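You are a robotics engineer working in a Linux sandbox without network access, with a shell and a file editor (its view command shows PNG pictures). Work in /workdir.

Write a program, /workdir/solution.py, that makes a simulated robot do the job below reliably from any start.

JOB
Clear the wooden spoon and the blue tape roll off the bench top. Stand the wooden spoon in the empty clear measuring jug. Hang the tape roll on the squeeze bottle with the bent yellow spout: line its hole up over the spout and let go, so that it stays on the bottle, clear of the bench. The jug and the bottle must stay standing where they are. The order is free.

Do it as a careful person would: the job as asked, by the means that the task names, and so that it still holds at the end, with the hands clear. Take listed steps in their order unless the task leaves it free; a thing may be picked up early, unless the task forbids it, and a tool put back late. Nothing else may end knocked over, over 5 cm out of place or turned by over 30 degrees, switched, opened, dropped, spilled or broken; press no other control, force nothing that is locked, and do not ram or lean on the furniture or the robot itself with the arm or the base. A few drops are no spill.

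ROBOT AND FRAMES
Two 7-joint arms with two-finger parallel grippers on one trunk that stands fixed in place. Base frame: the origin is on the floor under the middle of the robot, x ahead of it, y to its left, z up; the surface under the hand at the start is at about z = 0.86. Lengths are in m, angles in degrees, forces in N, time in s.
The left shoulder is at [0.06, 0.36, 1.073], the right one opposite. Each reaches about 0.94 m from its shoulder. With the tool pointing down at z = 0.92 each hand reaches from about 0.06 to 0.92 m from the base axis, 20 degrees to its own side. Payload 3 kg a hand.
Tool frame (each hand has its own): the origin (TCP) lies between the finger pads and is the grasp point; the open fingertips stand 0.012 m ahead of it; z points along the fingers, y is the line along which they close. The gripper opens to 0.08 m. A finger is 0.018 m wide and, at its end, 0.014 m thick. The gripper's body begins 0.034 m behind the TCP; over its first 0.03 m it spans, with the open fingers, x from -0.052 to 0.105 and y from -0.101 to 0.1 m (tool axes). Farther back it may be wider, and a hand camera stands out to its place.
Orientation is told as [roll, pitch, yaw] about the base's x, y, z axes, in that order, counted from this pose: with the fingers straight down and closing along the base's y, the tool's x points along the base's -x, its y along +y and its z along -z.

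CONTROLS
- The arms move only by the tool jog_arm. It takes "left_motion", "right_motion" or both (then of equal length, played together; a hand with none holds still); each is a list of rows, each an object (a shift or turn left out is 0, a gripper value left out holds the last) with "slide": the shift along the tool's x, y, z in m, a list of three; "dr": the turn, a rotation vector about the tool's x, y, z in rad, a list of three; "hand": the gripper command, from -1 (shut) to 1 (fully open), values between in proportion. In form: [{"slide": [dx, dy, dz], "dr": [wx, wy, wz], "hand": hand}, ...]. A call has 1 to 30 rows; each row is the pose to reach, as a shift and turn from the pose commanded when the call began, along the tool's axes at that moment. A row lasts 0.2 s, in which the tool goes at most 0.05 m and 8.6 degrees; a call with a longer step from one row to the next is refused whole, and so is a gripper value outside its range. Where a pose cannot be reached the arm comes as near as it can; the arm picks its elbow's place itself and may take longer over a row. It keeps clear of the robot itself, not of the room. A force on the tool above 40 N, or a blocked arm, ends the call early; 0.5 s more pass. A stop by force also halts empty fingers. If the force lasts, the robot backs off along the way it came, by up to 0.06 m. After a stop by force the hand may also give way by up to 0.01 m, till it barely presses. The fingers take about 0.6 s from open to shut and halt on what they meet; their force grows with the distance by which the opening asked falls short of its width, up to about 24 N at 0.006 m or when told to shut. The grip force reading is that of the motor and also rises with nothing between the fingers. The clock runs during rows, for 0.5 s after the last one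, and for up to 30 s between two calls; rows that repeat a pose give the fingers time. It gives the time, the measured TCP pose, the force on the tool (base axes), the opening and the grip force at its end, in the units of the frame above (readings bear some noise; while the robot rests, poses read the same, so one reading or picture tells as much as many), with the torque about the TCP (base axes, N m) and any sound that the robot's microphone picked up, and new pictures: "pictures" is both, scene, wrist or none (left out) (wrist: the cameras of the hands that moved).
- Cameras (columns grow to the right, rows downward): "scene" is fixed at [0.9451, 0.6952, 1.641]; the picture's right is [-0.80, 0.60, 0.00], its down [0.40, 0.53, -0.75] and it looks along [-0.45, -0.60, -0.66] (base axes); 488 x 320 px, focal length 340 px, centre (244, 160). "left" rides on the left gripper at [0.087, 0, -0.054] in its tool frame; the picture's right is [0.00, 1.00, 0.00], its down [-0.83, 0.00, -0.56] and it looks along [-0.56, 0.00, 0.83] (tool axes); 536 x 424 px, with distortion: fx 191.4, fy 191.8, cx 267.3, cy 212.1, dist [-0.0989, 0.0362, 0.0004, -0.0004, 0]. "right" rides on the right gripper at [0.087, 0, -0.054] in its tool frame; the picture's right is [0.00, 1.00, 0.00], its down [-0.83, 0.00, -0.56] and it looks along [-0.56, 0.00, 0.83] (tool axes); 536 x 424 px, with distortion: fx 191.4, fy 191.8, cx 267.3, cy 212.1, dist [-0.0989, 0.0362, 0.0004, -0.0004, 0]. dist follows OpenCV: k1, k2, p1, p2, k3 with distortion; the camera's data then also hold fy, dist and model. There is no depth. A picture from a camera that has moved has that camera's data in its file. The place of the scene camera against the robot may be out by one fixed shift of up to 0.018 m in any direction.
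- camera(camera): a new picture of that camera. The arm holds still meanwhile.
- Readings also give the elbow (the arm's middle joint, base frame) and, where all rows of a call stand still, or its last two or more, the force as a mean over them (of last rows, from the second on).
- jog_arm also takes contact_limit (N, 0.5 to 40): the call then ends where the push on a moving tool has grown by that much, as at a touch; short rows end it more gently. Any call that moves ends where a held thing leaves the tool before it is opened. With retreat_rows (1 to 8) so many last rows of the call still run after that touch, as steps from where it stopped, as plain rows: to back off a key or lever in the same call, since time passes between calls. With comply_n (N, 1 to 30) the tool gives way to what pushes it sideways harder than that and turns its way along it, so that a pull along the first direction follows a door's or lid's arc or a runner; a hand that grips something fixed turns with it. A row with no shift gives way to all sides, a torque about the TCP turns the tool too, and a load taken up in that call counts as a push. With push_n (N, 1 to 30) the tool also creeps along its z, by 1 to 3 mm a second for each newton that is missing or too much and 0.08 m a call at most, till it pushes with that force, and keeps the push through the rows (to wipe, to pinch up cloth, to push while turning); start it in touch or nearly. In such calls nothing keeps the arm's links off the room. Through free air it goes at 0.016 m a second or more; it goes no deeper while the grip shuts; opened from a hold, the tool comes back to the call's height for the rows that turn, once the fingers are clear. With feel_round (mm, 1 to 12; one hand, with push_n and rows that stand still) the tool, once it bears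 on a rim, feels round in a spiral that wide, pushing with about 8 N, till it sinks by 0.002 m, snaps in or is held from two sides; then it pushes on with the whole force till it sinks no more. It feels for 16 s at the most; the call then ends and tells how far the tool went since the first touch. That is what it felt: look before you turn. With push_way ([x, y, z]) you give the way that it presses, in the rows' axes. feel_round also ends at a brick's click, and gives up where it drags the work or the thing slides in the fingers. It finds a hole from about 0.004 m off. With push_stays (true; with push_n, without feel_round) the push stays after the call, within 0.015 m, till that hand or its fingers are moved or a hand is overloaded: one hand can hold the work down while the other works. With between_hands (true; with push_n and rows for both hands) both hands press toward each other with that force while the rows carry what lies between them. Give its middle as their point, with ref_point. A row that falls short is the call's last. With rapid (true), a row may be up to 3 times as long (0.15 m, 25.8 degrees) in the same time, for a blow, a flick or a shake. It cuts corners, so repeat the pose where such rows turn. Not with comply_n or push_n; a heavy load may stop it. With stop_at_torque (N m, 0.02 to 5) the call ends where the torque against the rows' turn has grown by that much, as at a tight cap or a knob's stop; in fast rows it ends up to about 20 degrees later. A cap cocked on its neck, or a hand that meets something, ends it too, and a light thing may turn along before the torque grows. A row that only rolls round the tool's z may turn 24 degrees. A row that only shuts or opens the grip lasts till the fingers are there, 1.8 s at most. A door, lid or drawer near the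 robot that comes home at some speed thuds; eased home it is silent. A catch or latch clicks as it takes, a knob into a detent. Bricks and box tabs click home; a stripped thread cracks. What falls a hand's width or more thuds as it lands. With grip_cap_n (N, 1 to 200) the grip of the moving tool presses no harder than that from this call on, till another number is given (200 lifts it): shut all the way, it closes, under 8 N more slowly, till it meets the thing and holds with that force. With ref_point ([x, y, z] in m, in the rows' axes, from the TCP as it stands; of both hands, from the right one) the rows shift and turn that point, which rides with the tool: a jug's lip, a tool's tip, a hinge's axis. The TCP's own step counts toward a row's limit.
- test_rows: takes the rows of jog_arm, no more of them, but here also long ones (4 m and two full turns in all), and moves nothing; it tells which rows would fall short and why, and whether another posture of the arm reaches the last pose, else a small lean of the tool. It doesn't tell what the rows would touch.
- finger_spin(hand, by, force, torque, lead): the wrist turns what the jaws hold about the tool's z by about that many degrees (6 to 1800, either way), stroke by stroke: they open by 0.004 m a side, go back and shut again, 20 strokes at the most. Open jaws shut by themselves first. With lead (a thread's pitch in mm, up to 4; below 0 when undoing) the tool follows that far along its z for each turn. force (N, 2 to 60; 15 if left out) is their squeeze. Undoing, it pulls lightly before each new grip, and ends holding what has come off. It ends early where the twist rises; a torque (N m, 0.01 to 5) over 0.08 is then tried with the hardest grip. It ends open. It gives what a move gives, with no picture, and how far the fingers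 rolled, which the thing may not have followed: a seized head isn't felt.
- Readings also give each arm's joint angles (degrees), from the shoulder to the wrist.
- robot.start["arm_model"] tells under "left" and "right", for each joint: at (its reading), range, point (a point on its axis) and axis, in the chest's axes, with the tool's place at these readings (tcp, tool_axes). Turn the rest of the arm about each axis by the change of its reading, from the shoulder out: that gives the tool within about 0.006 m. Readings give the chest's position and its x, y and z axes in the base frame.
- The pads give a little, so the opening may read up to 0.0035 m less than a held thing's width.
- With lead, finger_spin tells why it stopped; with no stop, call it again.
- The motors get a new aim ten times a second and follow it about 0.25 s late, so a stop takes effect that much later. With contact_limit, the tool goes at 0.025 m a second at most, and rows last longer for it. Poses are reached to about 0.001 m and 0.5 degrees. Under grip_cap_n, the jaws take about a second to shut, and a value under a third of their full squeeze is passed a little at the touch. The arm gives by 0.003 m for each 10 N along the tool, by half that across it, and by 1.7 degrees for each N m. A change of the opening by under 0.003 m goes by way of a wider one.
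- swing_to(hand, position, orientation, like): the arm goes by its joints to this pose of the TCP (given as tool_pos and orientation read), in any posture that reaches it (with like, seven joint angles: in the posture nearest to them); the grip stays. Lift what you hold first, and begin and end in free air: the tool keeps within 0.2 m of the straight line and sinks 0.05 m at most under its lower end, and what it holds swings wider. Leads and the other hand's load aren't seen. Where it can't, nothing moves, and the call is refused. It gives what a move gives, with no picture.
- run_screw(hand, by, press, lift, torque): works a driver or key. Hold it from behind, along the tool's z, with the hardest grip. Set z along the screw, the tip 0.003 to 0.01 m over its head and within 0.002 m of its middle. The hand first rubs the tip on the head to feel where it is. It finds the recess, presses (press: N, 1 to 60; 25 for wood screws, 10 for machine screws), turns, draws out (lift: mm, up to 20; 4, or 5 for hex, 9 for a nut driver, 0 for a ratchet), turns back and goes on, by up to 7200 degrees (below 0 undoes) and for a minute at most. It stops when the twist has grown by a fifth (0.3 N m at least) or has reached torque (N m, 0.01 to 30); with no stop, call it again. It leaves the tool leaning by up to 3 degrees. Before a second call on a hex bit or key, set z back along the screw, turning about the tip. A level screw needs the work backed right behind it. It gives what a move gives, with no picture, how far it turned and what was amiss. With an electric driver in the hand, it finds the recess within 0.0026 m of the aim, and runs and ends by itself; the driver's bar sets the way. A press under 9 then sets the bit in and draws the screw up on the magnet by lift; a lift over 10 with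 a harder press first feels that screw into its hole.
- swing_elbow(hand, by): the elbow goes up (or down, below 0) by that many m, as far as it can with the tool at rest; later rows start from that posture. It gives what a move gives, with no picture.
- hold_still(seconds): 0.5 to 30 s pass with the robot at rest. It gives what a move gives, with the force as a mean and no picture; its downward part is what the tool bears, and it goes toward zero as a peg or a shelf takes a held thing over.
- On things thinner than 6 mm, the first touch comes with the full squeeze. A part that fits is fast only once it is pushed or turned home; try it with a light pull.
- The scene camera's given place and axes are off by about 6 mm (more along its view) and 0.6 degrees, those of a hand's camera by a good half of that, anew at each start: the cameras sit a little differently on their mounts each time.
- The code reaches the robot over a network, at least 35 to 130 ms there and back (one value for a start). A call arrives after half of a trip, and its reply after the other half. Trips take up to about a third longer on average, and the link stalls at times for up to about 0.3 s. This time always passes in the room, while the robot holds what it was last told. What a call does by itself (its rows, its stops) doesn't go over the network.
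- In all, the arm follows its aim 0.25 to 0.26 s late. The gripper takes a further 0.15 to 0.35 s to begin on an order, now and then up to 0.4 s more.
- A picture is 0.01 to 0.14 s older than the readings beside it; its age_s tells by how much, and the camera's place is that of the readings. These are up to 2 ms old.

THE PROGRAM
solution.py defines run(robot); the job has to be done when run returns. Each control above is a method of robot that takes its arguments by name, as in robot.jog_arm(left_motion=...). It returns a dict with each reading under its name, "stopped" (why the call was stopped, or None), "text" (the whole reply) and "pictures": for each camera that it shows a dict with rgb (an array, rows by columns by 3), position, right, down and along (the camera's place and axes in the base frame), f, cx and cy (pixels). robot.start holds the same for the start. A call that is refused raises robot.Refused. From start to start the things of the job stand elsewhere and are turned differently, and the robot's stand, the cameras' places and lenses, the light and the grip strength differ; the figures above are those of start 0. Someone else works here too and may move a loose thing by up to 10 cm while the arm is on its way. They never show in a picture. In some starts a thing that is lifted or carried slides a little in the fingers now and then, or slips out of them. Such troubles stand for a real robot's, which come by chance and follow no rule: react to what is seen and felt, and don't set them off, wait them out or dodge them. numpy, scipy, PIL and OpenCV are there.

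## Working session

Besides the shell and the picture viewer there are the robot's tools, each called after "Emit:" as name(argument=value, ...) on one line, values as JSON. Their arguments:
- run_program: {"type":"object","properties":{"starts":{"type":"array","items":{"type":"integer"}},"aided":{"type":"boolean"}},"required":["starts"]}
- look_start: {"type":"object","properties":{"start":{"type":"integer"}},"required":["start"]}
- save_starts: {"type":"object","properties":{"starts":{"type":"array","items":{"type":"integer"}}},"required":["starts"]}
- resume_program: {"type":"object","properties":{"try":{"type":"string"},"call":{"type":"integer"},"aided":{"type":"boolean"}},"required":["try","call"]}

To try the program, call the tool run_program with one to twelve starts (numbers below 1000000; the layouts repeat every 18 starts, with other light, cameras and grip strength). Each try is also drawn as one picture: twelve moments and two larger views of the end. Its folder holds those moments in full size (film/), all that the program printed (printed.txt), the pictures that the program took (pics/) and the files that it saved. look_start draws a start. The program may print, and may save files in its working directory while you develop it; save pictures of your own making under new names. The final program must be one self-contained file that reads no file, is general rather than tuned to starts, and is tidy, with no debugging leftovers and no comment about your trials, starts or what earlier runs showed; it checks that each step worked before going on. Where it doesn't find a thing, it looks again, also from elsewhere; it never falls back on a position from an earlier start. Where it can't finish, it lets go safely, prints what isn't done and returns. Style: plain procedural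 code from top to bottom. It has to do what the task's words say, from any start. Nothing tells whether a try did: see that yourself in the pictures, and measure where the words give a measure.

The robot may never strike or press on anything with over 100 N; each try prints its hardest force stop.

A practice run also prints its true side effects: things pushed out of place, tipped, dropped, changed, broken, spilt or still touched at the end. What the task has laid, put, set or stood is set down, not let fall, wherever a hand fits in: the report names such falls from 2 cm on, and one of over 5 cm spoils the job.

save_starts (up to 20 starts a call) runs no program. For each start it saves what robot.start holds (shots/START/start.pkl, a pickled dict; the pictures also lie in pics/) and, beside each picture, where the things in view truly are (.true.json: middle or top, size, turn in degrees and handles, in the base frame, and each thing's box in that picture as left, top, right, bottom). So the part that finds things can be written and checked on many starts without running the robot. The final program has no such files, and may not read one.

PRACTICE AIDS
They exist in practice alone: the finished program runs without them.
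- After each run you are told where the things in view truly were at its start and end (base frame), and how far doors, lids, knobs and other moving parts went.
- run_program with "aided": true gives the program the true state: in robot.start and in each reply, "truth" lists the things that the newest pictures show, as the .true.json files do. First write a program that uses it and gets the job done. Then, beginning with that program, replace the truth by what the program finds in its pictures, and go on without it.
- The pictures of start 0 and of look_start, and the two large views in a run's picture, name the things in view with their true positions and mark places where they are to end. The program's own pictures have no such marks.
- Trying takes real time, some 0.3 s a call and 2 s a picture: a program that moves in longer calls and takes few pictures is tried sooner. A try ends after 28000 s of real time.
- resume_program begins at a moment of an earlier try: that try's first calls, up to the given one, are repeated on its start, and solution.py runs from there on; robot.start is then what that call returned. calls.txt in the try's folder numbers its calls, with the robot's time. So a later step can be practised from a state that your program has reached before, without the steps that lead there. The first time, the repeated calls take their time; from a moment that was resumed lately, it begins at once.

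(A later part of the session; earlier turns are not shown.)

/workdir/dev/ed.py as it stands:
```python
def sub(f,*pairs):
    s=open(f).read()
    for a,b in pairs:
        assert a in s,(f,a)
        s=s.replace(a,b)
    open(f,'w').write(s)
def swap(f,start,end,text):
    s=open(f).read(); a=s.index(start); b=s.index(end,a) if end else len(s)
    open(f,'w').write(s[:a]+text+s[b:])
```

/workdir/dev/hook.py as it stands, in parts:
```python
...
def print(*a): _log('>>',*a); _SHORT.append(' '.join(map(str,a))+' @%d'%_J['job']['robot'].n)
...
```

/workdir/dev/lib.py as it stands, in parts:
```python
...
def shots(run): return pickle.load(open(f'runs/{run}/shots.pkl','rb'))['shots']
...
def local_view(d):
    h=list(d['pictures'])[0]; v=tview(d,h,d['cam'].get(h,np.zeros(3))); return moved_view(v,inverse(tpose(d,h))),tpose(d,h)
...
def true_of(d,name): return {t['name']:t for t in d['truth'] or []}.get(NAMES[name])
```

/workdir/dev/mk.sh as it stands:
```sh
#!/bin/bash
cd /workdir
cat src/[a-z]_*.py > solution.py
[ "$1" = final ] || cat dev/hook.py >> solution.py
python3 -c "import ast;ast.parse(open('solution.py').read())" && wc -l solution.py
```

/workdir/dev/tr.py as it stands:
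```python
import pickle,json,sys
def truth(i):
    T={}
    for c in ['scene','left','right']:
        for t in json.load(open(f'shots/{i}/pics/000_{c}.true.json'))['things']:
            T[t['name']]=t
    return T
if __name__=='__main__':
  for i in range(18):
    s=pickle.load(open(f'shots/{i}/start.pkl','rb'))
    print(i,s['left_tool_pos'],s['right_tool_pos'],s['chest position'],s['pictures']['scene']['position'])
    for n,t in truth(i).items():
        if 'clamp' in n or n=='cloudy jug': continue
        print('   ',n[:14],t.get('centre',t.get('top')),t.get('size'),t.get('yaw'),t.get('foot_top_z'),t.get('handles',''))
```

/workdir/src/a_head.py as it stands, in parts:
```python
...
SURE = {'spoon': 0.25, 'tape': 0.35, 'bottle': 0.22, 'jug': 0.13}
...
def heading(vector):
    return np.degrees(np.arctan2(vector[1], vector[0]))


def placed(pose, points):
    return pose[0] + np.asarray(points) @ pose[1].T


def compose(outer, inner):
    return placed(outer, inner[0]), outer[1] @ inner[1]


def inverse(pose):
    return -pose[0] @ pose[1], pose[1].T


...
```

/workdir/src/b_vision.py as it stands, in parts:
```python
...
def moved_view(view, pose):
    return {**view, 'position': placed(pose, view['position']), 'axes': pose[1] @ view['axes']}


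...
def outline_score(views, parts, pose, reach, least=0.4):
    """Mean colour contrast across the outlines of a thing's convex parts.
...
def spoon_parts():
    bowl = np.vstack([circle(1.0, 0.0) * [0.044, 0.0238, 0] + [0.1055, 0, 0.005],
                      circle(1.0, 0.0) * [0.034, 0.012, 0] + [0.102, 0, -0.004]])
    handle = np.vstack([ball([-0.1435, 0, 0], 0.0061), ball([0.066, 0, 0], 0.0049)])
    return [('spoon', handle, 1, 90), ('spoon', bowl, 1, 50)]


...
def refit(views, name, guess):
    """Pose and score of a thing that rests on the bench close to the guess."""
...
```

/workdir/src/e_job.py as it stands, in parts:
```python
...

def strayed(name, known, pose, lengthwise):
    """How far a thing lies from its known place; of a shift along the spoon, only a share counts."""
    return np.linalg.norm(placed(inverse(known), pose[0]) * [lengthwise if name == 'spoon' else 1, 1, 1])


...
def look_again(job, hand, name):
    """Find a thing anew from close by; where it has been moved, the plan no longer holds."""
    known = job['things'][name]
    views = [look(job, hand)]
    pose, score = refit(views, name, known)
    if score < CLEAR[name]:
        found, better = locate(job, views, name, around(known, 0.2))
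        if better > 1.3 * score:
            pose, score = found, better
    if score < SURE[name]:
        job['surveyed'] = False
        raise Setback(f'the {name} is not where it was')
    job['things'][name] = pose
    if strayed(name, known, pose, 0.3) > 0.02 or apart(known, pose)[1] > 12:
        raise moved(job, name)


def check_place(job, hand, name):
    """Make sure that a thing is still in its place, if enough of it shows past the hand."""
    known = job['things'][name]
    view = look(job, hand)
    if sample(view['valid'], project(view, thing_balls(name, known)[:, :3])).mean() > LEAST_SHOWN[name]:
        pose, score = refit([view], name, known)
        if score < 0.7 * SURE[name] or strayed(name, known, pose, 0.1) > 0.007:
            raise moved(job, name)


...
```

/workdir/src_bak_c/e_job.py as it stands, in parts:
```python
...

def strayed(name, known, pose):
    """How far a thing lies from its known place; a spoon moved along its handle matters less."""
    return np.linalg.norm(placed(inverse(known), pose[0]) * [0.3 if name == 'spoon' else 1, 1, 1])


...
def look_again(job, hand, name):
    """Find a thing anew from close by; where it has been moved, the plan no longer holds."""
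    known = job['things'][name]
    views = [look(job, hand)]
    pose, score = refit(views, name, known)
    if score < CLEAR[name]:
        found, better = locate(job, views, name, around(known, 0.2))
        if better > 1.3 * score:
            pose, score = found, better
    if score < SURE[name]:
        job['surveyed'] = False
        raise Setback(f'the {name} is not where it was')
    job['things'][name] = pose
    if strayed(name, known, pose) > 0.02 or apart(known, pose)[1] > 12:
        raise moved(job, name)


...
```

View /workdir/pics/t23.png

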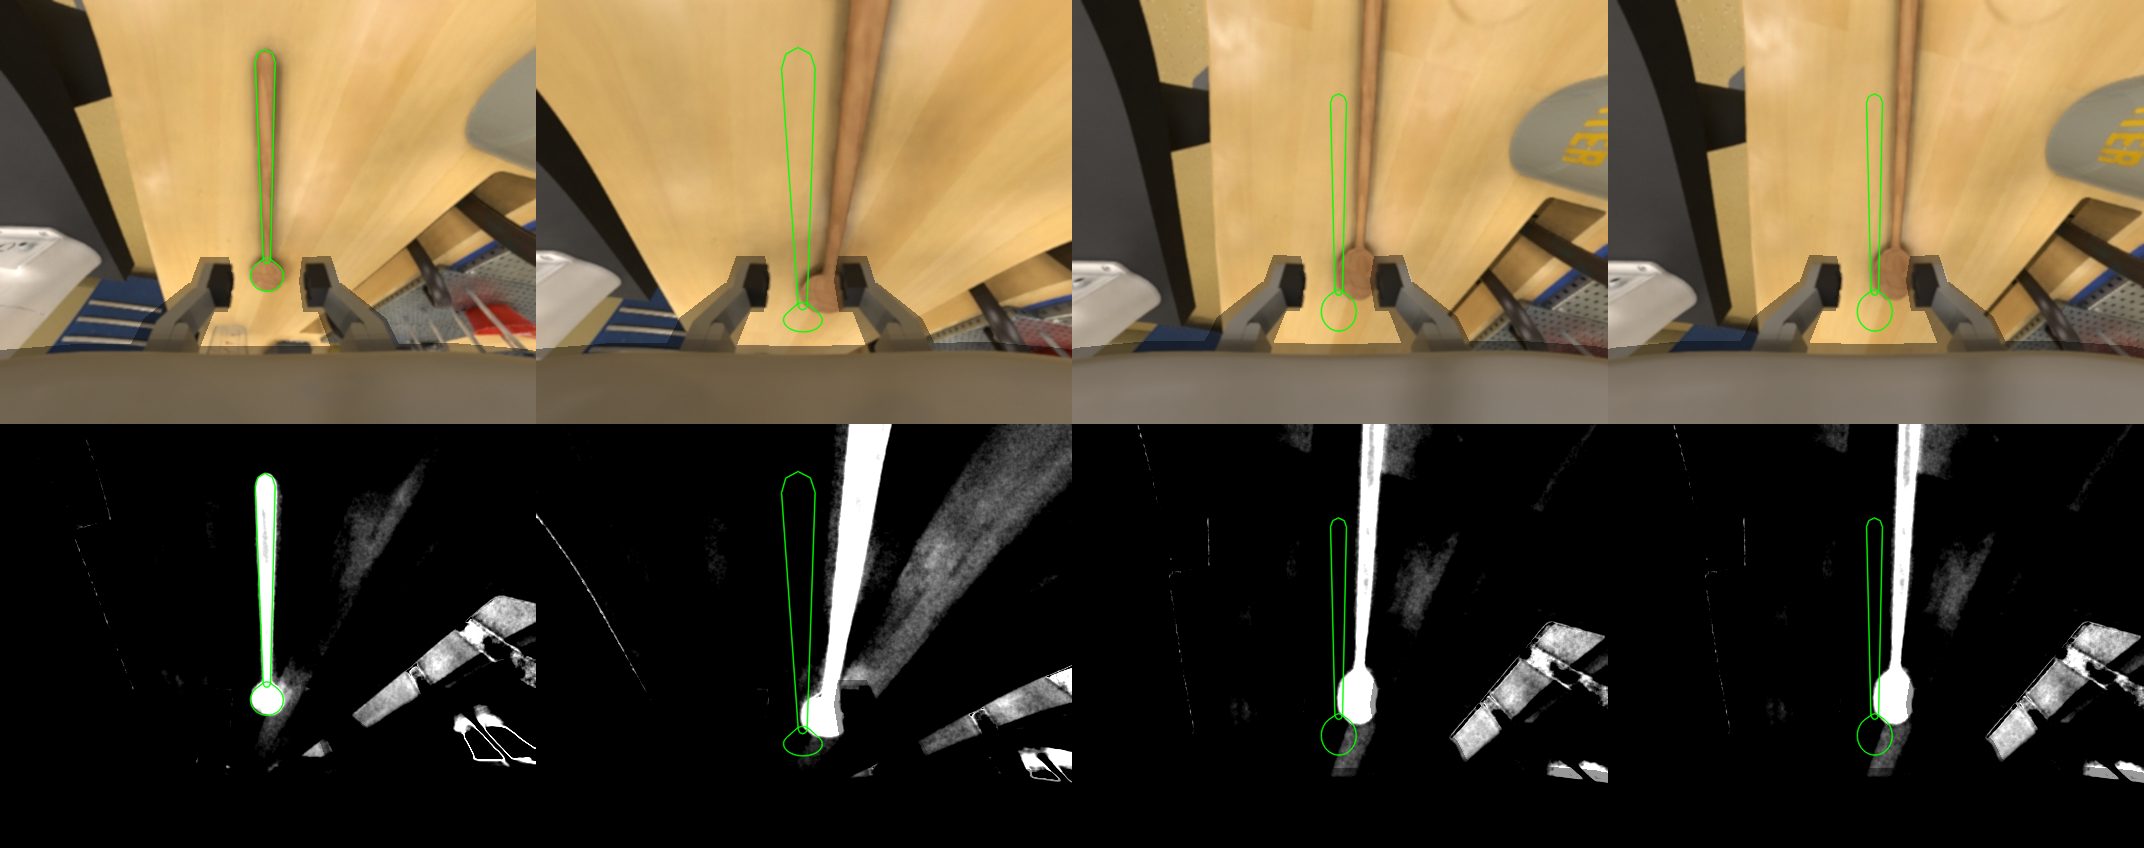

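View /workdir/pics/ends_022.png

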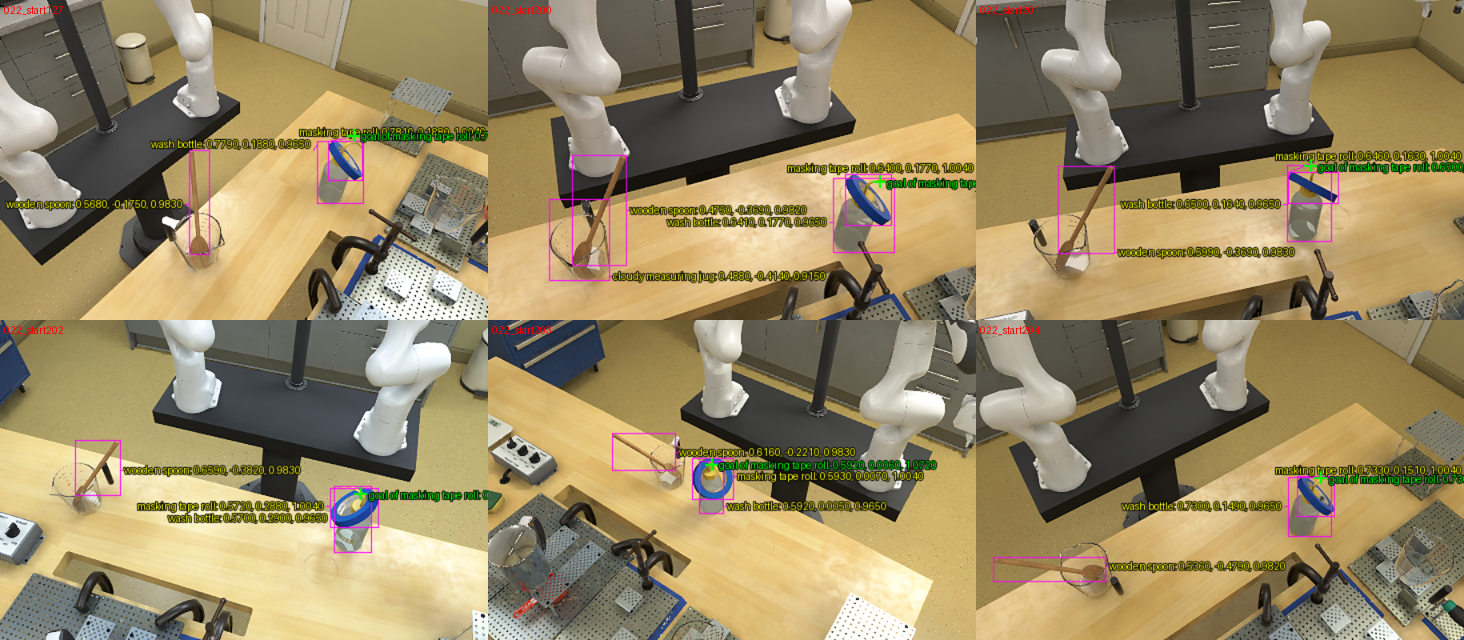

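```bash
cd /workdir; cat > dev/t26.py <<'E'
exec(open('dev/lib.py').read())
R=[]
for r in sorted(glob.glob('runs/01[5-9]_*')+glob.glob('runs/02*_*')):
    try: S=shots(r[5:])
    except: continue
    for d in S:
        h=list(d['pictures'])[0]
        if d['held'] or 'spoon' not in d['things'] or d[h+'_tool_pos'][2]>.925 or d['things']['spoon'][0][2]>.9: continue
        k=d['things']['spoon']
        if abs(placed(inverse(k),np.array(d[h+'_tool_pos']))[1])>.01: continue
        v,T=local_view(d); v=moved_view(v,T)
        p,s=refit([v],'spoon',k); c=compose(inverse(k),p); t=true_of(d,'spoon')
        s0=[outline_score([v],spoon_parts(),k,x) for x in (8,2.5)]
        e=placed(inverse(k),t['centre'])[:2] if t else np.full(2,np.nan)
        R.append([s,*s0,*(1000*c[0][:2]),heading(c[1][:,0]),*(1000*e)]); 
        if s<.4 or abs(c[0][0])>.008 or abs(c[0][1])>.002 or abs(R[-1][5])>1: print(r[5:],d['n'],np.round(R[-1],2))
print(len(R)); print(np.percentile(np.abs(R),[10,50,80],axis=0))
E
OMP_NUM_THREADS=1 python3 dev/t26.py
```

```text
015_start1 37 [  0.44   0.64   0.34  -2.38 -17.65  11.03   3.16  -0.36]
015_start1 52 [  0.39   0.62   0.34   8.11 -14.53   8.58   2.21  -0.96]
015_start1 60 [  0.42   0.6    0.31   0.25 -21.94  13.12   2.74  -0.95]
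015_start1 164 [ 0.39  0.72  0.31 -4.57  0.69  0.53 -1.32 -2.07]
015_start2 20 [ 0.38  0.73  0.33 -2.68  0.36  0.35 -0.92  1.6 ]
015_start2 48 [  0.02   0.     0.   -21.72  22.65   7.09 -56.69 -53.18]
015_start2 60 [ 0.34  0.57  0.31  0.02  0.85 -0.16 -1.35 -0.19]
015_start6 19 [ 0.34  0.6   0.33 -0.03  0.35 -0.06 -0.42 -3.32]
015_start6 21 [ 0.2   0.43  0.18 -0.09  0.15 -0.2  -0.42 -3.32]
015_start7 21 [ 0.35  0.67  0.3   0.64 -0.94 -0.31 -0.51  1.29]
015_start8 21 [ 0.45  0.69  0.35  6.64 -8.13  6.02  4.14 -0.28]
015_start8 29 [  0.52   0.68   0.35   4.76 -20.82  12.51   4.35  -0.41]
015_start8 38 [  0.52   0.69   0.39   1.77 -15.16   9.14   5.31  -0.86]
015_start8 46 [  0.53   0.68   0.35   2.79 -19.78  11.68   2.74  -0.41]
015_start8 54 [ 0.46  0.69  0.36  4.7  -9.52  6.29  3.74 -0.4 ]
015_start8 62 [  0.52   0.7    0.36   1.79 -18.82  11.2    2.55  -0.33]
015_start8 70 [  0.53   0.68   0.37   4.59 -19.6   11.65   4.11  -0.54]
015_start8 78 [  0.47   0.7    0.36   4.81 -10.46   6.56   4.87  -0.66]
015_start8 86 [  0.52   0.69   0.37   1.6  -17.58  10.38   2.61  -0.39]
015_start8 94 [  0.52   0.69   0.36   1.88 -17.59  10.5    3.75  -0.39]
015_start8 137 [ 0.34  0.7   0.3   1.38  0.76 -0.07 -2.29 -1.85]
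015_start8 139 [ 0.33  0.58  0.33 -0.09  0.29 -0.3  -2.29 -1.85]
015_start8 167 [  0.51   0.68   0.35   0.37 -20.18  12.02   1.62  -0.73]
015_start8 175 [  0.48   0.67   0.34   5.35 -14.23   9.18   3.66  -0.51]
015_start8 183 [  0.51   0.68   0.34   1.69 -20.42  12.4    2.21  -0.51]
015_start8 191 [ 0.45  0.67  0.34  4.98 -8.49  6.17  4.61 -0.28]
015_start8 199 [  0.53   0.68   0.37   2.36 -19.62  11.7    2.27  -0.27]
015_start8 207 [  0.45   0.67   0.33   5.32 -10.32   7.24   2.98  -0.35]
015_start8 215 [  0.46   0.67   0.34   4.18 -10.18   6.82   4.98   0.07]
015_start8 223 [  0.53   0.69   0.36   3.45 -18.39  11.28   4.12  -0.34]
015_start8 231 [ 0.45  0.69  0.35  4.71 -8.28  6.22  3.8  -0.58]
016_start13 19 [ -0.    -0.01  -0.01   6.6    7.63  -3.48  -9.52 -68.45]
016_start16 20 [  0.02  -0.07  -0.02 -31.09  19.85  25.86  25.46 -48.21]
016_start16 30 [ 0.38  0.68  0.37  0.07  0.28 -0.02  1.04 -0.85]
016_start7 19 [  0.15  -0.08  -0.03  71.73  -3.35  -8.24  78.68 -13.05]
016_start9 20 [ 0.25  0.45  0.24  0.98 -0.13  0.49 -0.78  0.9 ]
017_start13 19 [ 0.38  0.76  0.38 -3.96  0.19 -0.15  1.6  -0.5 ]
017_start16 20 [  0.01  -0.04  -0.01 -37.85   9.44  16.95  30.7  -83.17]
017_start16 30 [ 0.39  0.69  0.36  0.75 -0.35 -0.2   2.15 -0.46]
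018_start17 19 [  0.    -0.    -0.     0.03   3.96   0.63  13.96 -72.1 ]
018_start37 22 [  0.    -0.23  -0.08   8.88  15.45   1.9   47.73 -14.07]
018_start41 21 [  0.02  -0.03  -0.     2.83  12.09   2.21 -77.24 -37.39]
018_start43 19 [ 0.39  0.71  0.39 -0.11 -0.26  0.2   0.32 -2.95]
018_start45 20 [ 0.31  0.57  0.31 -0.15 -0.1   0.08 -1.22 -1.13]
018_start45 43 [ 0.24  0.56  0.23 -0.1   0.37  0.41 -0.46 -1.  ]
019_start55 32 [  0.     0.     0.     0.23  -1.43   3.82  -9.74 -79.27]
019_start55 43 [  0.35   0.67   0.34 -11.88   0.82   0.17   2.89  -2.57]
020_start112 19 [ 0.37  0.66  0.36  0.27 -0.21  0.08  1.94 -0.73]
020_start114 19 [ 0.37  0.63  0.36  0.27  0.61  0.16  3.36 -1.69]
020_start116 19 [ 0.39  0.63  0.37 -2.93 -0.08 -0.3   2.51 -0.81]
020_start117 20 [ 0.26  0.43  0.24  3.22 -0.24 -0.01 -5.5   1.07]
020_start118 20 [  0.01  -0.03  -0.01  -8.31   2.35  10.64  78.91 -39.25]
020_start120 20 [ 0.38  0.67  0.37 -0.34 -0.52 -0.03 -0.9  -1.4 ]
020_start120 42 [  0.35  -0.05  -0.   -47.5    0.49  11.68 -55.73  19.66]
020_start121 19 [  0.03  -0.04  -0.02 -33.15  28.64   9.81  22.77  49.55]
020_start125 19 [ 0.   -0.    0.    2.95 -1.25  1.93 -7.39 66.03]
021_start120 20 [ 0.38  0.66  0.37 -0.17 -0.35  0.09 -0.69 -1.61]
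021_start125 19 [  0.    -0.    -0.    -2.62   4.79   5.73 -15.4   82.48]
021_start127 22 [  0.49   0.39   0.3  -33.29   0.31  -0.15  -1.44   0.12]
021_start127 45 [  0.49   0.39   0.27 -32.     0.77  -0.12  -2.25   0.2 ]
021_start127 96 [ 0.03  0.03  0.01  0.8  13.45  5.53 41.18 78.64]
021_start133 19 [  0.01  -0.     0.     4.32   4.06  -0.51  26.52 -47.64]
021_start133 39 [ 0.38  0.63  0.37  0.44  0.21 -0.03  0.5   0.05]
021_start141 20 [ 0.55  0.28  0.11 55.68  2.1   0.09 57.15  1.7 ]
021_start141 39 [0.4  0.66 0.39 0.12 0.17 0.03 0.28 0.32]
022_start127 22 [  0.51   0.39   0.3  -32.62   0.26  -0.35    nan    nan]
022_start200 20 [  0.33  -0.07  -0.03 -68.46  -0.52  12.27    nan    nan]
022_start200 45 [ 0.32  0.61  0.23 -3.49  1.3   0.29   nan   nan]
022_start201 20 [  0.36  -0.09  -0.03 -47.53  11.21   9.6     nan    nan]
144
[[0.168 0.072 0.031 0.102 0.108 0.026   nan   nan]
 [0.446 0.679 0.37  1.469 0.517 0.16    nan   nan]
 [0.507 0.768 0.456 4.703 8.193 6.191   nan   nan]]
```

```bash
cd /workdir; cat > /tmp/e3.py <<'E'
exec(open('dev/ed.py').read())
sub('src/e_job.py',
('''def strayed(name, known, pose, lengthwise):
    """How far a thing lies from its known place; of a shift along the spoon, only a share counts."""
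    return np.linalg.norm(placed(inverse(known), pose[0]) * [lengthwise if name == 'spoon' else 1, 1, 1])
''','''def strayed(name, known, pose):
    """How far a thing lies from its known place; a spoon moved along its handle matters less."""
    return np.linalg.norm(placed(inverse(known), pose[0]) * [0.3 if name == 'spoon' else 1, 1, 1])
'''),
("strayed(name, known, pose, 0.3) > 0.02","strayed(name, known, pose) > 0.02"),
("""        if score < 0.7 * SURE[name] or strayed(name, known, pose, 0.1) > 0.007:
""","""        # From so close only a part of the spoon shows, and another pose must fit clearly better to count.
        if name == 'spoon' and outline_score([view], spoon_parts(), known, 8) > 0.65 * score:
            pose = known
        if score < 0.7 * SURE[name] or strayed(name, known, pose) > 0.007:
"""))
E
python3 /tmp/e3.py; bash dev/mk.sh
```

```text
1285 solution.py
```

Emit:
run_program(starts=[205,206,207,208,209,210,211,212,213,214,215,216])

```text
start 205: the program ran to its end; ended at 185 s after 86 calls; force stops 0; side effects: none; picture: runs/023_start205/film.png
truly, at the start (base frame, m): wooden spoon middle [0.589, 0.099, 0.868], turned 113.0 degrees; cloudy jug top [0.751, -0.391, 0.864], turned 113.0 degrees; masking tape roll middle [0.862, 0.377, 0.869], turned -140.0 degrees; wash bottle middle [0.753, 0.163, 0.965], turned -179.0 degrees; upright clamp handle middle [0.957, 0.019, 1.062], slid to 0.0 (shut 0.0, open -0.043)
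truly, at the end (base frame, m): wooden spoon middle [0.73, -0.442, 0.982], turned 67.0 degrees; cloudy jug top [0.751, -0.391, 0.864], turned 113.0 degrees; masking tape roll middle [0.753, 0.163, 1.004], turned 162.0 degrees; wash bottle middle [0.753, 0.163, 0.965], turned -179.0 degrees
truly, parts that move: upright clamp handle slides from 0 (shut) to -43 (open) mm: 0 at the start, 0 to 0 on the way, 0 at the end; upright clamp screw turns from 0 (shut) to 3700 (open) degrees: 7.3 at the start, 7.3 to 7.3 on the way, 7.3 at the end; upper belt switch turns from -50 (shut) to 50 (open) degrees: 0 at the start, 0 to 0 on the way, 0 at the end; lower belt switch turns from -50 (shut) to 50 (open) degrees: 0 at the start, 0 to 0 on the way, 0 at the end; belt speed switch turns from -45 (shut) to 45 (open) degrees: -45 at the start, -45 to -45 on the way, -45 at the end; upright clamp pad slides from -58 (shut) to 42 (open) mm: 0.1 at the start, 0.1 to 0.1 on the way, 0.1 at the end; dispenser trigger turns from 0 (shut) to 8 (open) degrees: -0 at the start, -0 to -0 on the way, -0 at the end; right clamp screw turns from 0 (shut) to 3700 (open) degrees: 7.3 at the start, 7.3 to 7.3 on the way, 7.3 at the end
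Done: the spoon is at the jug. @86
Done: the tape is at the bottle. @86

start 206: the program ran to its end; ended at 475 s after 200 calls; force stops 0; side effects: none; picture: runs/023_start206/film.png
truly, at the start (base frame, m): wooden spoon middle [0.558, 0.012, 0.868], turned -89.0 degrees; cloudy jug top [0.585, -0.247, 0.864], turned 3.0 degrees; masking tape roll middle [0.72, 0.443, 0.869], turned -150.0 degrees; wash bottle middle [0.532, 0.226, 0.965], turned -168.0 degrees; cloudy measuring jug middle [0.572, -0.248, 0.915], turned 3.0 degrees
truly, at the end (base frame, m): wooden spoon middle [0.619, -0.289, 0.983], turned 126.0 degrees; masking tape roll middle [0.534, 0.226, 1.004], turned 130.0 degrees; wash bottle middle [0.532, 0.226, 0.965], turned -168.0 degrees
truly, parts that move: upright clamp handle slides from 0 (shut) to -43 (open) mm: 0 at the start, 0 to 0 on the way, 0 at the end; upright clamp screw turns from 0 (shut) to 3700 (open) degrees: 7.3 at the start, 7.3 to 7.3 on the way, 7.3 at the end; upright clamp pad slides from -58 (shut) to 42 (open) mm: 0.1 at the start, 0.1 to 0.1 on the way, 0.1 at the end; dispenser trigger turns from 0 (shut) to 8 (open) degrees: -0 at the start, -0 to -0 on the way, -0 at the end; upper belt switch turns from -50 (shut) to 50 (open) degrees: 0 at the start, 0 to 0 on the way, 0 at the end; lower belt switch turns from -50 (shut) to 50 (open) degrees: 0 at the start, 0 to 0 on the way, 0 at the end; belt speed switch turns from -45 (shut) to 45 (open) degrees: -45 at the start, -45 to -45 on the way, -45 at the end; middle clamp screw turns from 0 (shut) to 3700 (open) degrees: 7.3 at the start, 7.3 to 7.3 on the way, 7.3 at the end
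Setback: the tape is not in the fingers @57
Setback: the tape is not in the fingers @80
Setback: the tape is not in the fingers @102
Setback: the tape is not in the fingers @124
Setback: the tape is not in the fingers @146
Done: the spoon is at the jug. @200
Done: the tape is at the bottle. @200

start 207: the program ran to its end; ended at 270 s after 113 calls; force stops 0; side effects: none; picture: runs/023_start207/film.png
truly, at the start (base frame, m): wooden spoon middle [0.653, -0.141, 0.868], turned -87.0 degrees; cloudy jug top [0.537, -0.403, 0.864], turned -92.0 degrees; masking tape roll middle [0.654, 0.317, 0.869], turned 62.0 degrees; wash bottle middle [0.654, 0.162, 0.965], turned 180.0 degrees; cloudy measuring jug middle [0.537, -0.39, 0.915], turned -92.0 degrees
truly, at the end (base frame, m): wooden spoon middle [0.513, -0.355, 0.983], turned -65.0 degrees; masking tape roll middle [0.655, 0.163, 1.004], turned -132.0 degrees; wash bottle middle [0.654, 0.162, 0.965], turned 180.0 degrees
truly, parts that move: upright clamp handle slides from 0 (shut) to -43 (open) mm: 0 at the start, 0 to 0 on the way, 0 at the end; upright clamp screw turns from 0 (shut) to 3700 (open) degrees: 7.3 at the start, 7.3 to 7.3 on the way, 7.3 at the end; upright clamp pad slides from -58 (shut) to 42 (open) mm: 0.1 at the start, 0.1 to 0.1 on the way, 0.1 at the end; dispenser trigger turns from 0 (shut) to 8 (open) degrees: -0 at the start, -0 to -0 on the way, -0 at the end; upper belt switch turns from -50 (shut) to 50 (open) degrees: 0 at the start, 0 to 0 on the way, 0 at the end; lower belt switch turns from -50 (shut) to 50 (open) degrees: 0 at the start, 0 to 0 on the way, 0 at the end; belt speed switch turns from -45 (shut) to 45 (open) degrees: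 -45 at the start, -45 to -45 on the way, -45 at the end; middle clamp screw turns from 0 (shut) to 3700 (open) degrees: 7.3 at the start, 7.3 to 7.3 on the way, 7.3 at the end
Setback: the spoon has been moved @20
Done: the spoon is at the jug. @113
Done: the tape is at the bottle. @113

start 208: the program ran to its end; ended at 241 s after 107 calls; force stops 0; side effects: none; picture: runs/023_start208/film.png
truly, at the start (base frame, m): wooden spoon middle [0.601, 0.088, 0.868], turned -41.0 degrees; cloudy jug top [0.699, -0.253, 0.864], turned 79.0 degrees; masking tape roll middle [0.755, 0.367, 0.869], turned 148.0 degrees; wash bottle middle [0.78, 0.199, 0.965], turned -90.0 degrees; cloudy measuring jug middle [0.696, -0.266, 0.915], turned 79.0 degrees
truly, at the end (base frame, m): wooden spoon middle [0.669, -0.208, 0.982], turned -56.0 degrees; cloudy jug top [0.699, -0.253, 0.864], turned 79.0 degrees; masking tape roll middle [0.779, 0.199, 1.004], turned -158.0 degrees; wash bottle middle [0.78, 0.199, 0.965], turned -90.0 degrees
truly, parts that move: upright clamp handle slides from 0 (shut) to -43 (open) mm: 0 at the start, 0 to 0 on the way, 0 at the end; upright clamp screw turns from 0 (shut) to 3700 (open) degrees: 7.3 at the start, 7.3 to 7.3 on the way, 7.3 at the end; upper belt switch turns from -50 (shut) to 50 (open) degrees: 0 at the start, 0 to 0 on the way, 0 at the end; lower belt switch turns from -50 (shut) to 50 (open) degrees: 0 at the start, 0 to 0 on the way, 0 at the end; belt speed switch turns from -45 (shut) to 45 (open) degrees: -45 at the start, -45 to -45 on the way, -45 at the end; upright clamp pad slides from -58 (shut) to 42 (open) mm: 0.1 at the start, 0.1 to 0.1 on the way, 0.1 at the end
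Setback: the tape has been moved @54
Done: the spoon is at the jug. @107
Done: the tape is at the bottle. @107

start 209: the program ran to its end; ended at 265 s after 112 calls; force stops 0; side effects: none; picture: runs/023_start209/film.png
truly, at the start (base frame, m): wooden spoon middle [0.563, 0.124, 0.868], turned -131.0 degrees; cloudy jug top [0.559, -0.233, 0.864], turned -14.0 degrees; masking tape roll middle [0.557, 0.434, 0.869], turned -18.0 degrees; wash bottle middle [0.73, 0.249, 0.965], turned -90.0 degrees; cloudy measuring jug middle [0.546, -0.23, 0.915], turned -14.0 degrees
truly, at the end (base frame, m): wooden spoon middle [0.589, -0.278, 0.983], turned 126.0 degrees; cloudy jug top [0.559, -0.232, 0.864], turned -14.0 degrees; masking tape roll middle [0.734, 0.25, 1.004], turned -133.0 degrees; wash bottle middle [0.73, 0.249, 0.965], turned -90.0 degrees
truly, parts that move: upright clamp handle slides from 0 (shut) to -43 (open) mm: 0 at the start, 0 to 0 on the way, 0 at the end; upright clamp screw turns from 0 (shut) to 3700 (open) degrees: 7.3 at the start, 7.3 to 7.3 on the way, 7.3 at the end; upright clamp pad slides from -58 (shut) to 42 (open) mm: 0.1 at the start, 0.1 to 0.1 on the way, 0.1 at the end; dispenser trigger turns from 0 (shut) to 8 (open) degrees: -0 at the start, -0 to -0 on the way, -0 at the end; upper belt switch turns from -50 (shut) to 50 (open) degrees: 0 at the start, 0 to 0 on the way, 0 at the end; lower belt switch turns from -50 (shut) to 50 (open) degrees: 0 at the start, 0 to 0 on the way, 0 at the end; belt speed switch turns from -45 (shut) to 45 (open) degrees: -45 at the start, -45 to -45 on the way, -45 at the end; middle clamp screw turns from 0 (shut) to 3700 (open) degrees: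 7.3 at the start, 7.3 to 7.3 on the way, 7.3 at the end
Setback: the spoon has been moved @20
Done: the spoon is at the jug. @112
Done: the tape is at the bottle. @112

start 210: the program ran to its end; ended at 317 s after 137 calls; force stops 0; side effects: none; picture: runs/023_start210/film.png
truly, at the start (base frame, m): wooden spoon middle [0.648, -0.013, 0.868], turned -51.0 degrees; masking tape roll middle [0.697, 0.393, 0.869], turned 9.0 degrees; wash bottle middle [0.557, 0.195, 0.965], turned 54.0 degrees; upright clamp handle middle [0.907, 0.019, 1.062], slid to 0.0 (shut 0.0, open -0.043)
truly, at the end (base frame, m): wooden spoon middle [0.499, -0.304, 0.982], turned -70.0 degrees; masking tape roll middle [0.555, 0.194, 1.004], turned -50.0 degrees; wash bottle middle [0.557, 0.195, 0.965], turned 54.0 degrees
truly, parts that move: upright clamp handle slides from 0 (shut) to -43 (open) mm: 0 at the start, 0 to 0 on the way, 0 at the end; upright clamp screw turns from 0 (shut) to 3700 (open) degrees: 7.3 at the start, 7.3 to 7.3 on the way, 7.3 at the end; upright clamp pad slides from -58 (shut) to 42 (open) mm: 0.1 at the start, 0.1 to 0.1 on the way, 0.1 at the end; dispenser trigger turns from 0 (shut) to 8 (open) degrees: -0 at the start, -0 to -0 on the way, -0 at the end; upper belt switch turns from -50 (shut) to 50 (open) degrees: 0 at the start, 0 to 0 on the way, 0 at the end; lower belt switch turns from -50 (shut) to 50 (open) degrees: 0 at the start, 0 to 0 on the way, 0 at the end; belt speed switch turns from -45 (shut) to 45 (open) degrees: -45 at the start, -45 to -45 on the way, -45 at the end; middle clamp screw turns from 0 (shut) to 3700 (open) degrees: 7.3 at the start, 7.3 to 7.3 on the way, 7.3 at the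 end
Setback: the spoon is not in the fingers @25
Setback: the tape is not in the fingers @82
Done: the spoon is at the jug. @137
Done: the tape is at the bottle. @137

start 211: the program ran to its end; ended at 203 s after 90 calls; force stops 0; side effects: none; picture: runs/023_start211/film.png
truly, at the start (base frame, m): wooden spoon middle [0.681, 0.027, 0.868], turned 15.0 degrees; cloudy jug top [0.628, -0.144, 0.864], turned 89.0 degrees; masking tape roll middle [0.883, 0.249, 0.869], turned 32.0 degrees; wash bottle middle [0.673, 0.337, 0.965], turned 40.0 degrees; cloudy measuring jug middle [0.628, -0.157, 0.915], turned 89.0 degrees; upright clamp handle middle [0.957, 0.069, 1.062], slid to 0.0 (shut 0.0, open -0.043)
truly, at the end (base frame, m): wooden spoon middle [0.591, -0.104, 0.982], turned -46.0 degrees; cloudy jug top [0.628, -0.144, 0.864], turned 89.0 degrees; masking tape roll middle [0.674, 0.334, 1.004], turned 169.0 degrees; wash bottle middle [0.673, 0.337, 0.965], turned 39.0 degrees
truly, parts that move: upright clamp handle slides from 0 (shut) to -43 (open) mm: 0 at the start, 0 to 0 on the way, 0 at the end; upright clamp screw turns from 0 (shut) to 3700 (open) degrees: 7.3 at the start, 7.3 to 7.3 on the way, 7.3 at the end; upper belt switch turns from -50 (shut) to 50 (open) degrees: 0 at the start, 0 to 0 on the way, 0 at the end; lower belt switch turns from -50 (shut) to 50 (open) degrees: 0 at the start, 0 to 0 on the way, 0 at the end; belt speed switch turns from -45 (shut) to 45 (open) degrees: -45 at the start, -45 to -45 on the way, -45 at the end; upright clamp pad slides from -58 (shut) to 42 (open) mm: 0.1 at the start, 0.1 to 0.1 on the way, 0.1 at the end; middle clamp screw turns from 0 (shut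) to 3700 (open) degrees: 7.3 at the start, 7.3 to 7.3 on the way, 7.3 at the end; dispenser trigger turns from 0 (shut) to 8 (open) degrees: -0 at the start, -0 to -0 on the way, -0 at the end
Done: the spoon is at the jug. @90
Done: the tape is at the bottle. @90

start 212: the program ran to its end; ended at 242 s after 106 calls; force stops 0; side effects: none; picture: runs/023_start212/film.png
truly, at the start (base frame, m): wooden spoon middle [0.536, -0.118, 0.868], turned 136.0 degrees; cloudy jug top [0.583, -0.375, 0.864], turned -34.0 degrees; masking tape roll middle [0.673, 0.208, 0.869], turned -7.0 degrees; wash bottle middle [0.521, 0.346, 0.965], turned -45.0 degrees; cloudy measuring jug middle [0.572, -0.368, 0.915], turned -34.0 degrees
truly, at the end (base frame, m): wooden spoon middle [0.554, -0.421, 0.982], turned 56.0 degrees; masking tape roll middle [0.519, 0.348, 1.004], turned -78.0 degrees; wash bottle middle [0.521, 0.346, 0.965], turned -45.0 degrees
truly, parts that move: upright clamp handle slides from 0 (shut) to -43 (open) mm: 0 at the start, 0 to 0 on the way, 0 at the end; upright clamp screw turns from 0 (shut) to 3700 (open) degrees: 7.3 at the start, 7.3 to 7.3 on the way, 7.3 at the end; upright clamp pad slides from -58 (shut) to 42 (open) mm: 0.1 at the start, 0.1 to 0.1 on the way, 0.1 at the end; dispenser trigger turns from 0 (shut) to 8 (open) degrees: -0 at the start, -0 to -0 on the way, -0 at the end; upper belt switch turns from -50 (shut) to 50 (open) degrees: 0 at the start, 0 to 0 on the way, 0 at the end; lower belt switch turns from -50 (shut) to 50 (open) degrees: 0 at the start, 0 to 0 on the way, 0 at the end; belt speed switch turns from -45 (shut) to 45 (open) degrees: -45 at the start, -45 to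 -45 on the way, -45 at the end; middle clamp screw turns from 0 (shut) to 3700 (open) degrees: 7.3 at the start, 7.3 to 7.3 on the way, 7.3 at the end
Setback: the spoon has been moved @19
Done: the spoon is at the jug. @106
Done: the tape is at the bottle. @106

start 213: the program ran to its end; ended at 199 s after 89 calls; force stops 0; side effects: none; picture: runs/023_start213/film.png
truly, at the start (base frame, m): wooden spoon middle [0.61, 0.002, 0.868], turned -33.0 degrees; cloudy jug top [0.574, -0.263, 0.864], turned -70.0 degrees; masking tape roll middle [0.808, 0.465, 0.869], turned -53.0 degrees; wash bottle middle [0.598, 0.268, 0.965], turned -154.0 degrees; cloudy measuring jug middle [0.569, -0.251, 0.915], turned -70.0 degrees
truly, at the end (base frame, m): wooden spoon middle [0.533, -0.228, 0.983], turned -41.0 degrees; masking tape roll middle [0.6, 0.268, 1.004], turned 169.0 degrees; wash bottle middle [0.598, 0.268, 0.965], turned -154.0 degrees
truly, parts that move: upright clamp handle slides from 0 (shut) to -43 (open) mm: 0 at the start, 0 to 0 on the way, 0 at the end; upright clamp screw turns from 0 (shut) to 3700 (open) degrees: 7.3 at the start, 7.3 to 7.3 on the way, 7.3 at the end; upright clamp pad slides from -58 (shut) to 42 (open) mm: 0.1 at the start, 0.1 to 0.1 on the way, 0.1 at the end; dispenser trigger turns from 0 (shut) to 8 (open) degrees: -0 at the start, -0 to -0 on the way, -0 at the end; upper belt switch turns from -50 (shut) to 50 (open) degrees: 0 at the start, 0 to 0 on the way, 0 at the end; lower belt switch turns from -50 (shut) to 50 (open) degrees: 0 at the start, 0 to 0 on the way, 0 at the end; belt speed switch turns from -45 (shut) to 45 (open) degrees: -45 at the start, -45 to -45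 on the way, -45 at the end; middle clamp screw turns from 0 (shut) to 3700 (open) degrees: 7.3 at the start, 7.3 to 7.3 on the way, 7.3 at the end
Done: the spoon is at the jug. @89
Done: the tape is at the bottle. @89

start 214: the program ran to its end; ended at 209 s after 90 calls; force stops 0; side effects: none; picture: runs/023_start214/film.png
truly, at the start (base frame, m): wooden spoon middle [0.619, 0.064, 0.868], turned -4.0 degrees; cloudy jug top [0.718, -0.347, 0.864], turned 52.0 degrees; masking tape roll middle [0.865, 0.418, 0.869], turned 70.0 degrees; wash bottle middle [0.666, 0.359, 0.965], turned 167.0 degrees
truly, at the end (base frame, m): wooden spoon middle [0.698, -0.297, 0.983], turned -70.0 degrees; masking tape roll middle [0.667, 0.358, 1.004], turned 120.0 degrees; wash bottle middle [0.666, 0.359, 0.965], turned 167.0 degrees
truly, parts that move: upright clamp handle slides from 0 (shut) to -43 (open) mm: 0 at the start, 0 to 0 on the way, 0 at the end; upright clamp screw turns from 0 (shut) to 3700 (open) degrees: 7.3 at the start, 7.3 to 7.3 on the way, 7.3 at the end; upper belt switch turns from -50 (shut) to 50 (open) degrees: 0 at the start, 0 to 0 on the way, 0 at the end; lower belt switch turns from -50 (shut) to 50 (open) degrees: 0 at the start, 0 to 0 on the way, 0 at the end; belt speed switch turns from -45 (shut) to 45 (open) degrees: -45 at the start, -45 to -45 on the way, -45 at the end; upright clamp pad slides from -58 (shut) to 42 (open) mm: 0.1 at the start, 0.1 to 0.1 on the way, 0.1 at the end; middle clamp screw turns from 0 (shut) to 3700 (open) degrees: 7.3 at the start, 7.3 to 7.3 on the way, 7.3 at the end; dispenser trigger turns from 0 (shut) to 8 (open) degrees: -0 at the start, -0 to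 -0 on the way, -0 at the end
Done: the spoon is at the jug. @90
Done: the tape is at the bottle. @90

start 215: the program ran to its end; ended at 253 s after 107 calls; force stops 0; side effects: none; picture: runs/023_start215/film.png
truly, at the start (base frame, m): wooden spoon middle [0.6, -0.018, 0.868], turned 153.0 degrees; cloudy jug top [0.536, -0.191, 0.864], turned 0.0 degrees; masking tape roll middle [0.684, 0.416, 0.869], turned 122.0 degrees; wash bottle middle [0.571, 0.251, 0.965], turned 58.0 degrees; cloudy measuring jug middle [0.523, -0.191, 0.915], turned 0.0 degrees
truly, at the end (base frame, m): wooden spoon middle [0.522, -0.243, 0.983], turned 74.0 degrees; masking tape roll middle [0.572, 0.248, 1.004], turned -12.0 degrees; wash bottle middle [0.571, 0.251, 0.965], turned 58.0 degrees
truly, parts that move: upright clamp handle slides from 0 (shut) to -43 (open) mm: 0 at the start, 0 to 0 on the way, 0 at the end; upright clamp screw turns from 0 (shut) to 3700 (open) degrees: 7.3 at the start, 7.3 to 7.3 on the way, 7.3 at the end; upright clamp pad slides from -58 (shut) to 42 (open) mm: 0.1 at the start, 0.1 to 0.1 on the way, 0.1 at the end; dispenser trigger turns from 0 (shut) to 8 (open) degrees: -0 at the start, -0 to -0 on the way, -0 at the end; upper belt switch turns from -50 (shut) to 50 (open) degrees: 0 at the start, 0 to 0 on the way, 0 at the end; lower belt switch turns from -50 (shut) to 50 (open) degrees: 0 at the start, 0 to 0 on the way, 0 at the end; belt speed switch turns from -45 (shut) to 45 (open) degrees: -45 at the start, -45 to -45 on the way, -45 at the end; middle clamp screw turns from 0 (shut) to 3700 (open) degrees: 7.3 at the start, 7.3 to 7.3 on the way, 7.3 at the end
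Setback: the spoon has been moved @19
Done: the spoon is at the jug. @107
Done: the tape is at the bottle. @107

start 216: the program ran to its end; ended at 247 s after 109 calls; force stops 0; side effects: none; picture: runs/023_start216/film.png
truly, at the start (base frame, m): wooden spoon middle [0.586, -0.191, 0.868], turned 11.0 degrees; masking tape roll middle [0.638, 0.416, 0.869], turned -83.0 degrees; wash bottle middle [0.575, 0.171, 0.965], turned 80.0 degrees; cloudy measuring jug middle [0.625, -0.406, 0.915], turned -107.0 degrees; upright clamp handle middle [0.907, 0.069, 1.062], slid to 0.0 (shut 0.0, open -0.043)
truly, at the end (base frame, m): wooden spoon middle [0.593, -0.372, 0.982], turned -60.0 degrees; masking tape roll middle [0.574, 0.17, 1.004], turned 163.0 degrees; wash bottle middle [0.575, 0.171, 0.965], turned 80.0 degrees
truly, parts that move: upright clamp handle slides from 0 (shut) to -43 (open) mm: 0 at the start, 0 to 0 on the way, 0 at the end; upright clamp screw turns from 0 (shut) to 3700 (open) degrees: 7.3 at the start, 7.3 to 7.3 on the way, 7.3 at the end; upright clamp pad slides from -58 (shut) to 42 (open) mm: 0.1 at the start, 0.1 to 0.1 on the way, 0.1 at the end; dispenser trigger turns from 0 (shut) to 8 (open) degrees: -0 at the start, -0 to -0 on the way, -0 at the end; upper belt switch turns from -50 (shut) to 50 (open) degrees: 0 at the start, 0 to 0 on the way, 0 at the end; lower belt switch turns from -50 (shut) to 50 (open) degrees: 0 at the start, 0 to 0 on the way, 0 at the end; belt speed switch turns from -45 (shut) to 45 (open) degrees: -45 at the start, -45 to -45 on the way, -45 at the end; middle clamp screw turns from 0 (shut) to 3700 (open) degrees: 7.3 at the start, 7.3 to 7.3 on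 the way, 7.3 at the end
Setback: the spoon has been moved @19
Done: the spoon is at the jug. @109
Done: the tape is at the bottle. @109
```

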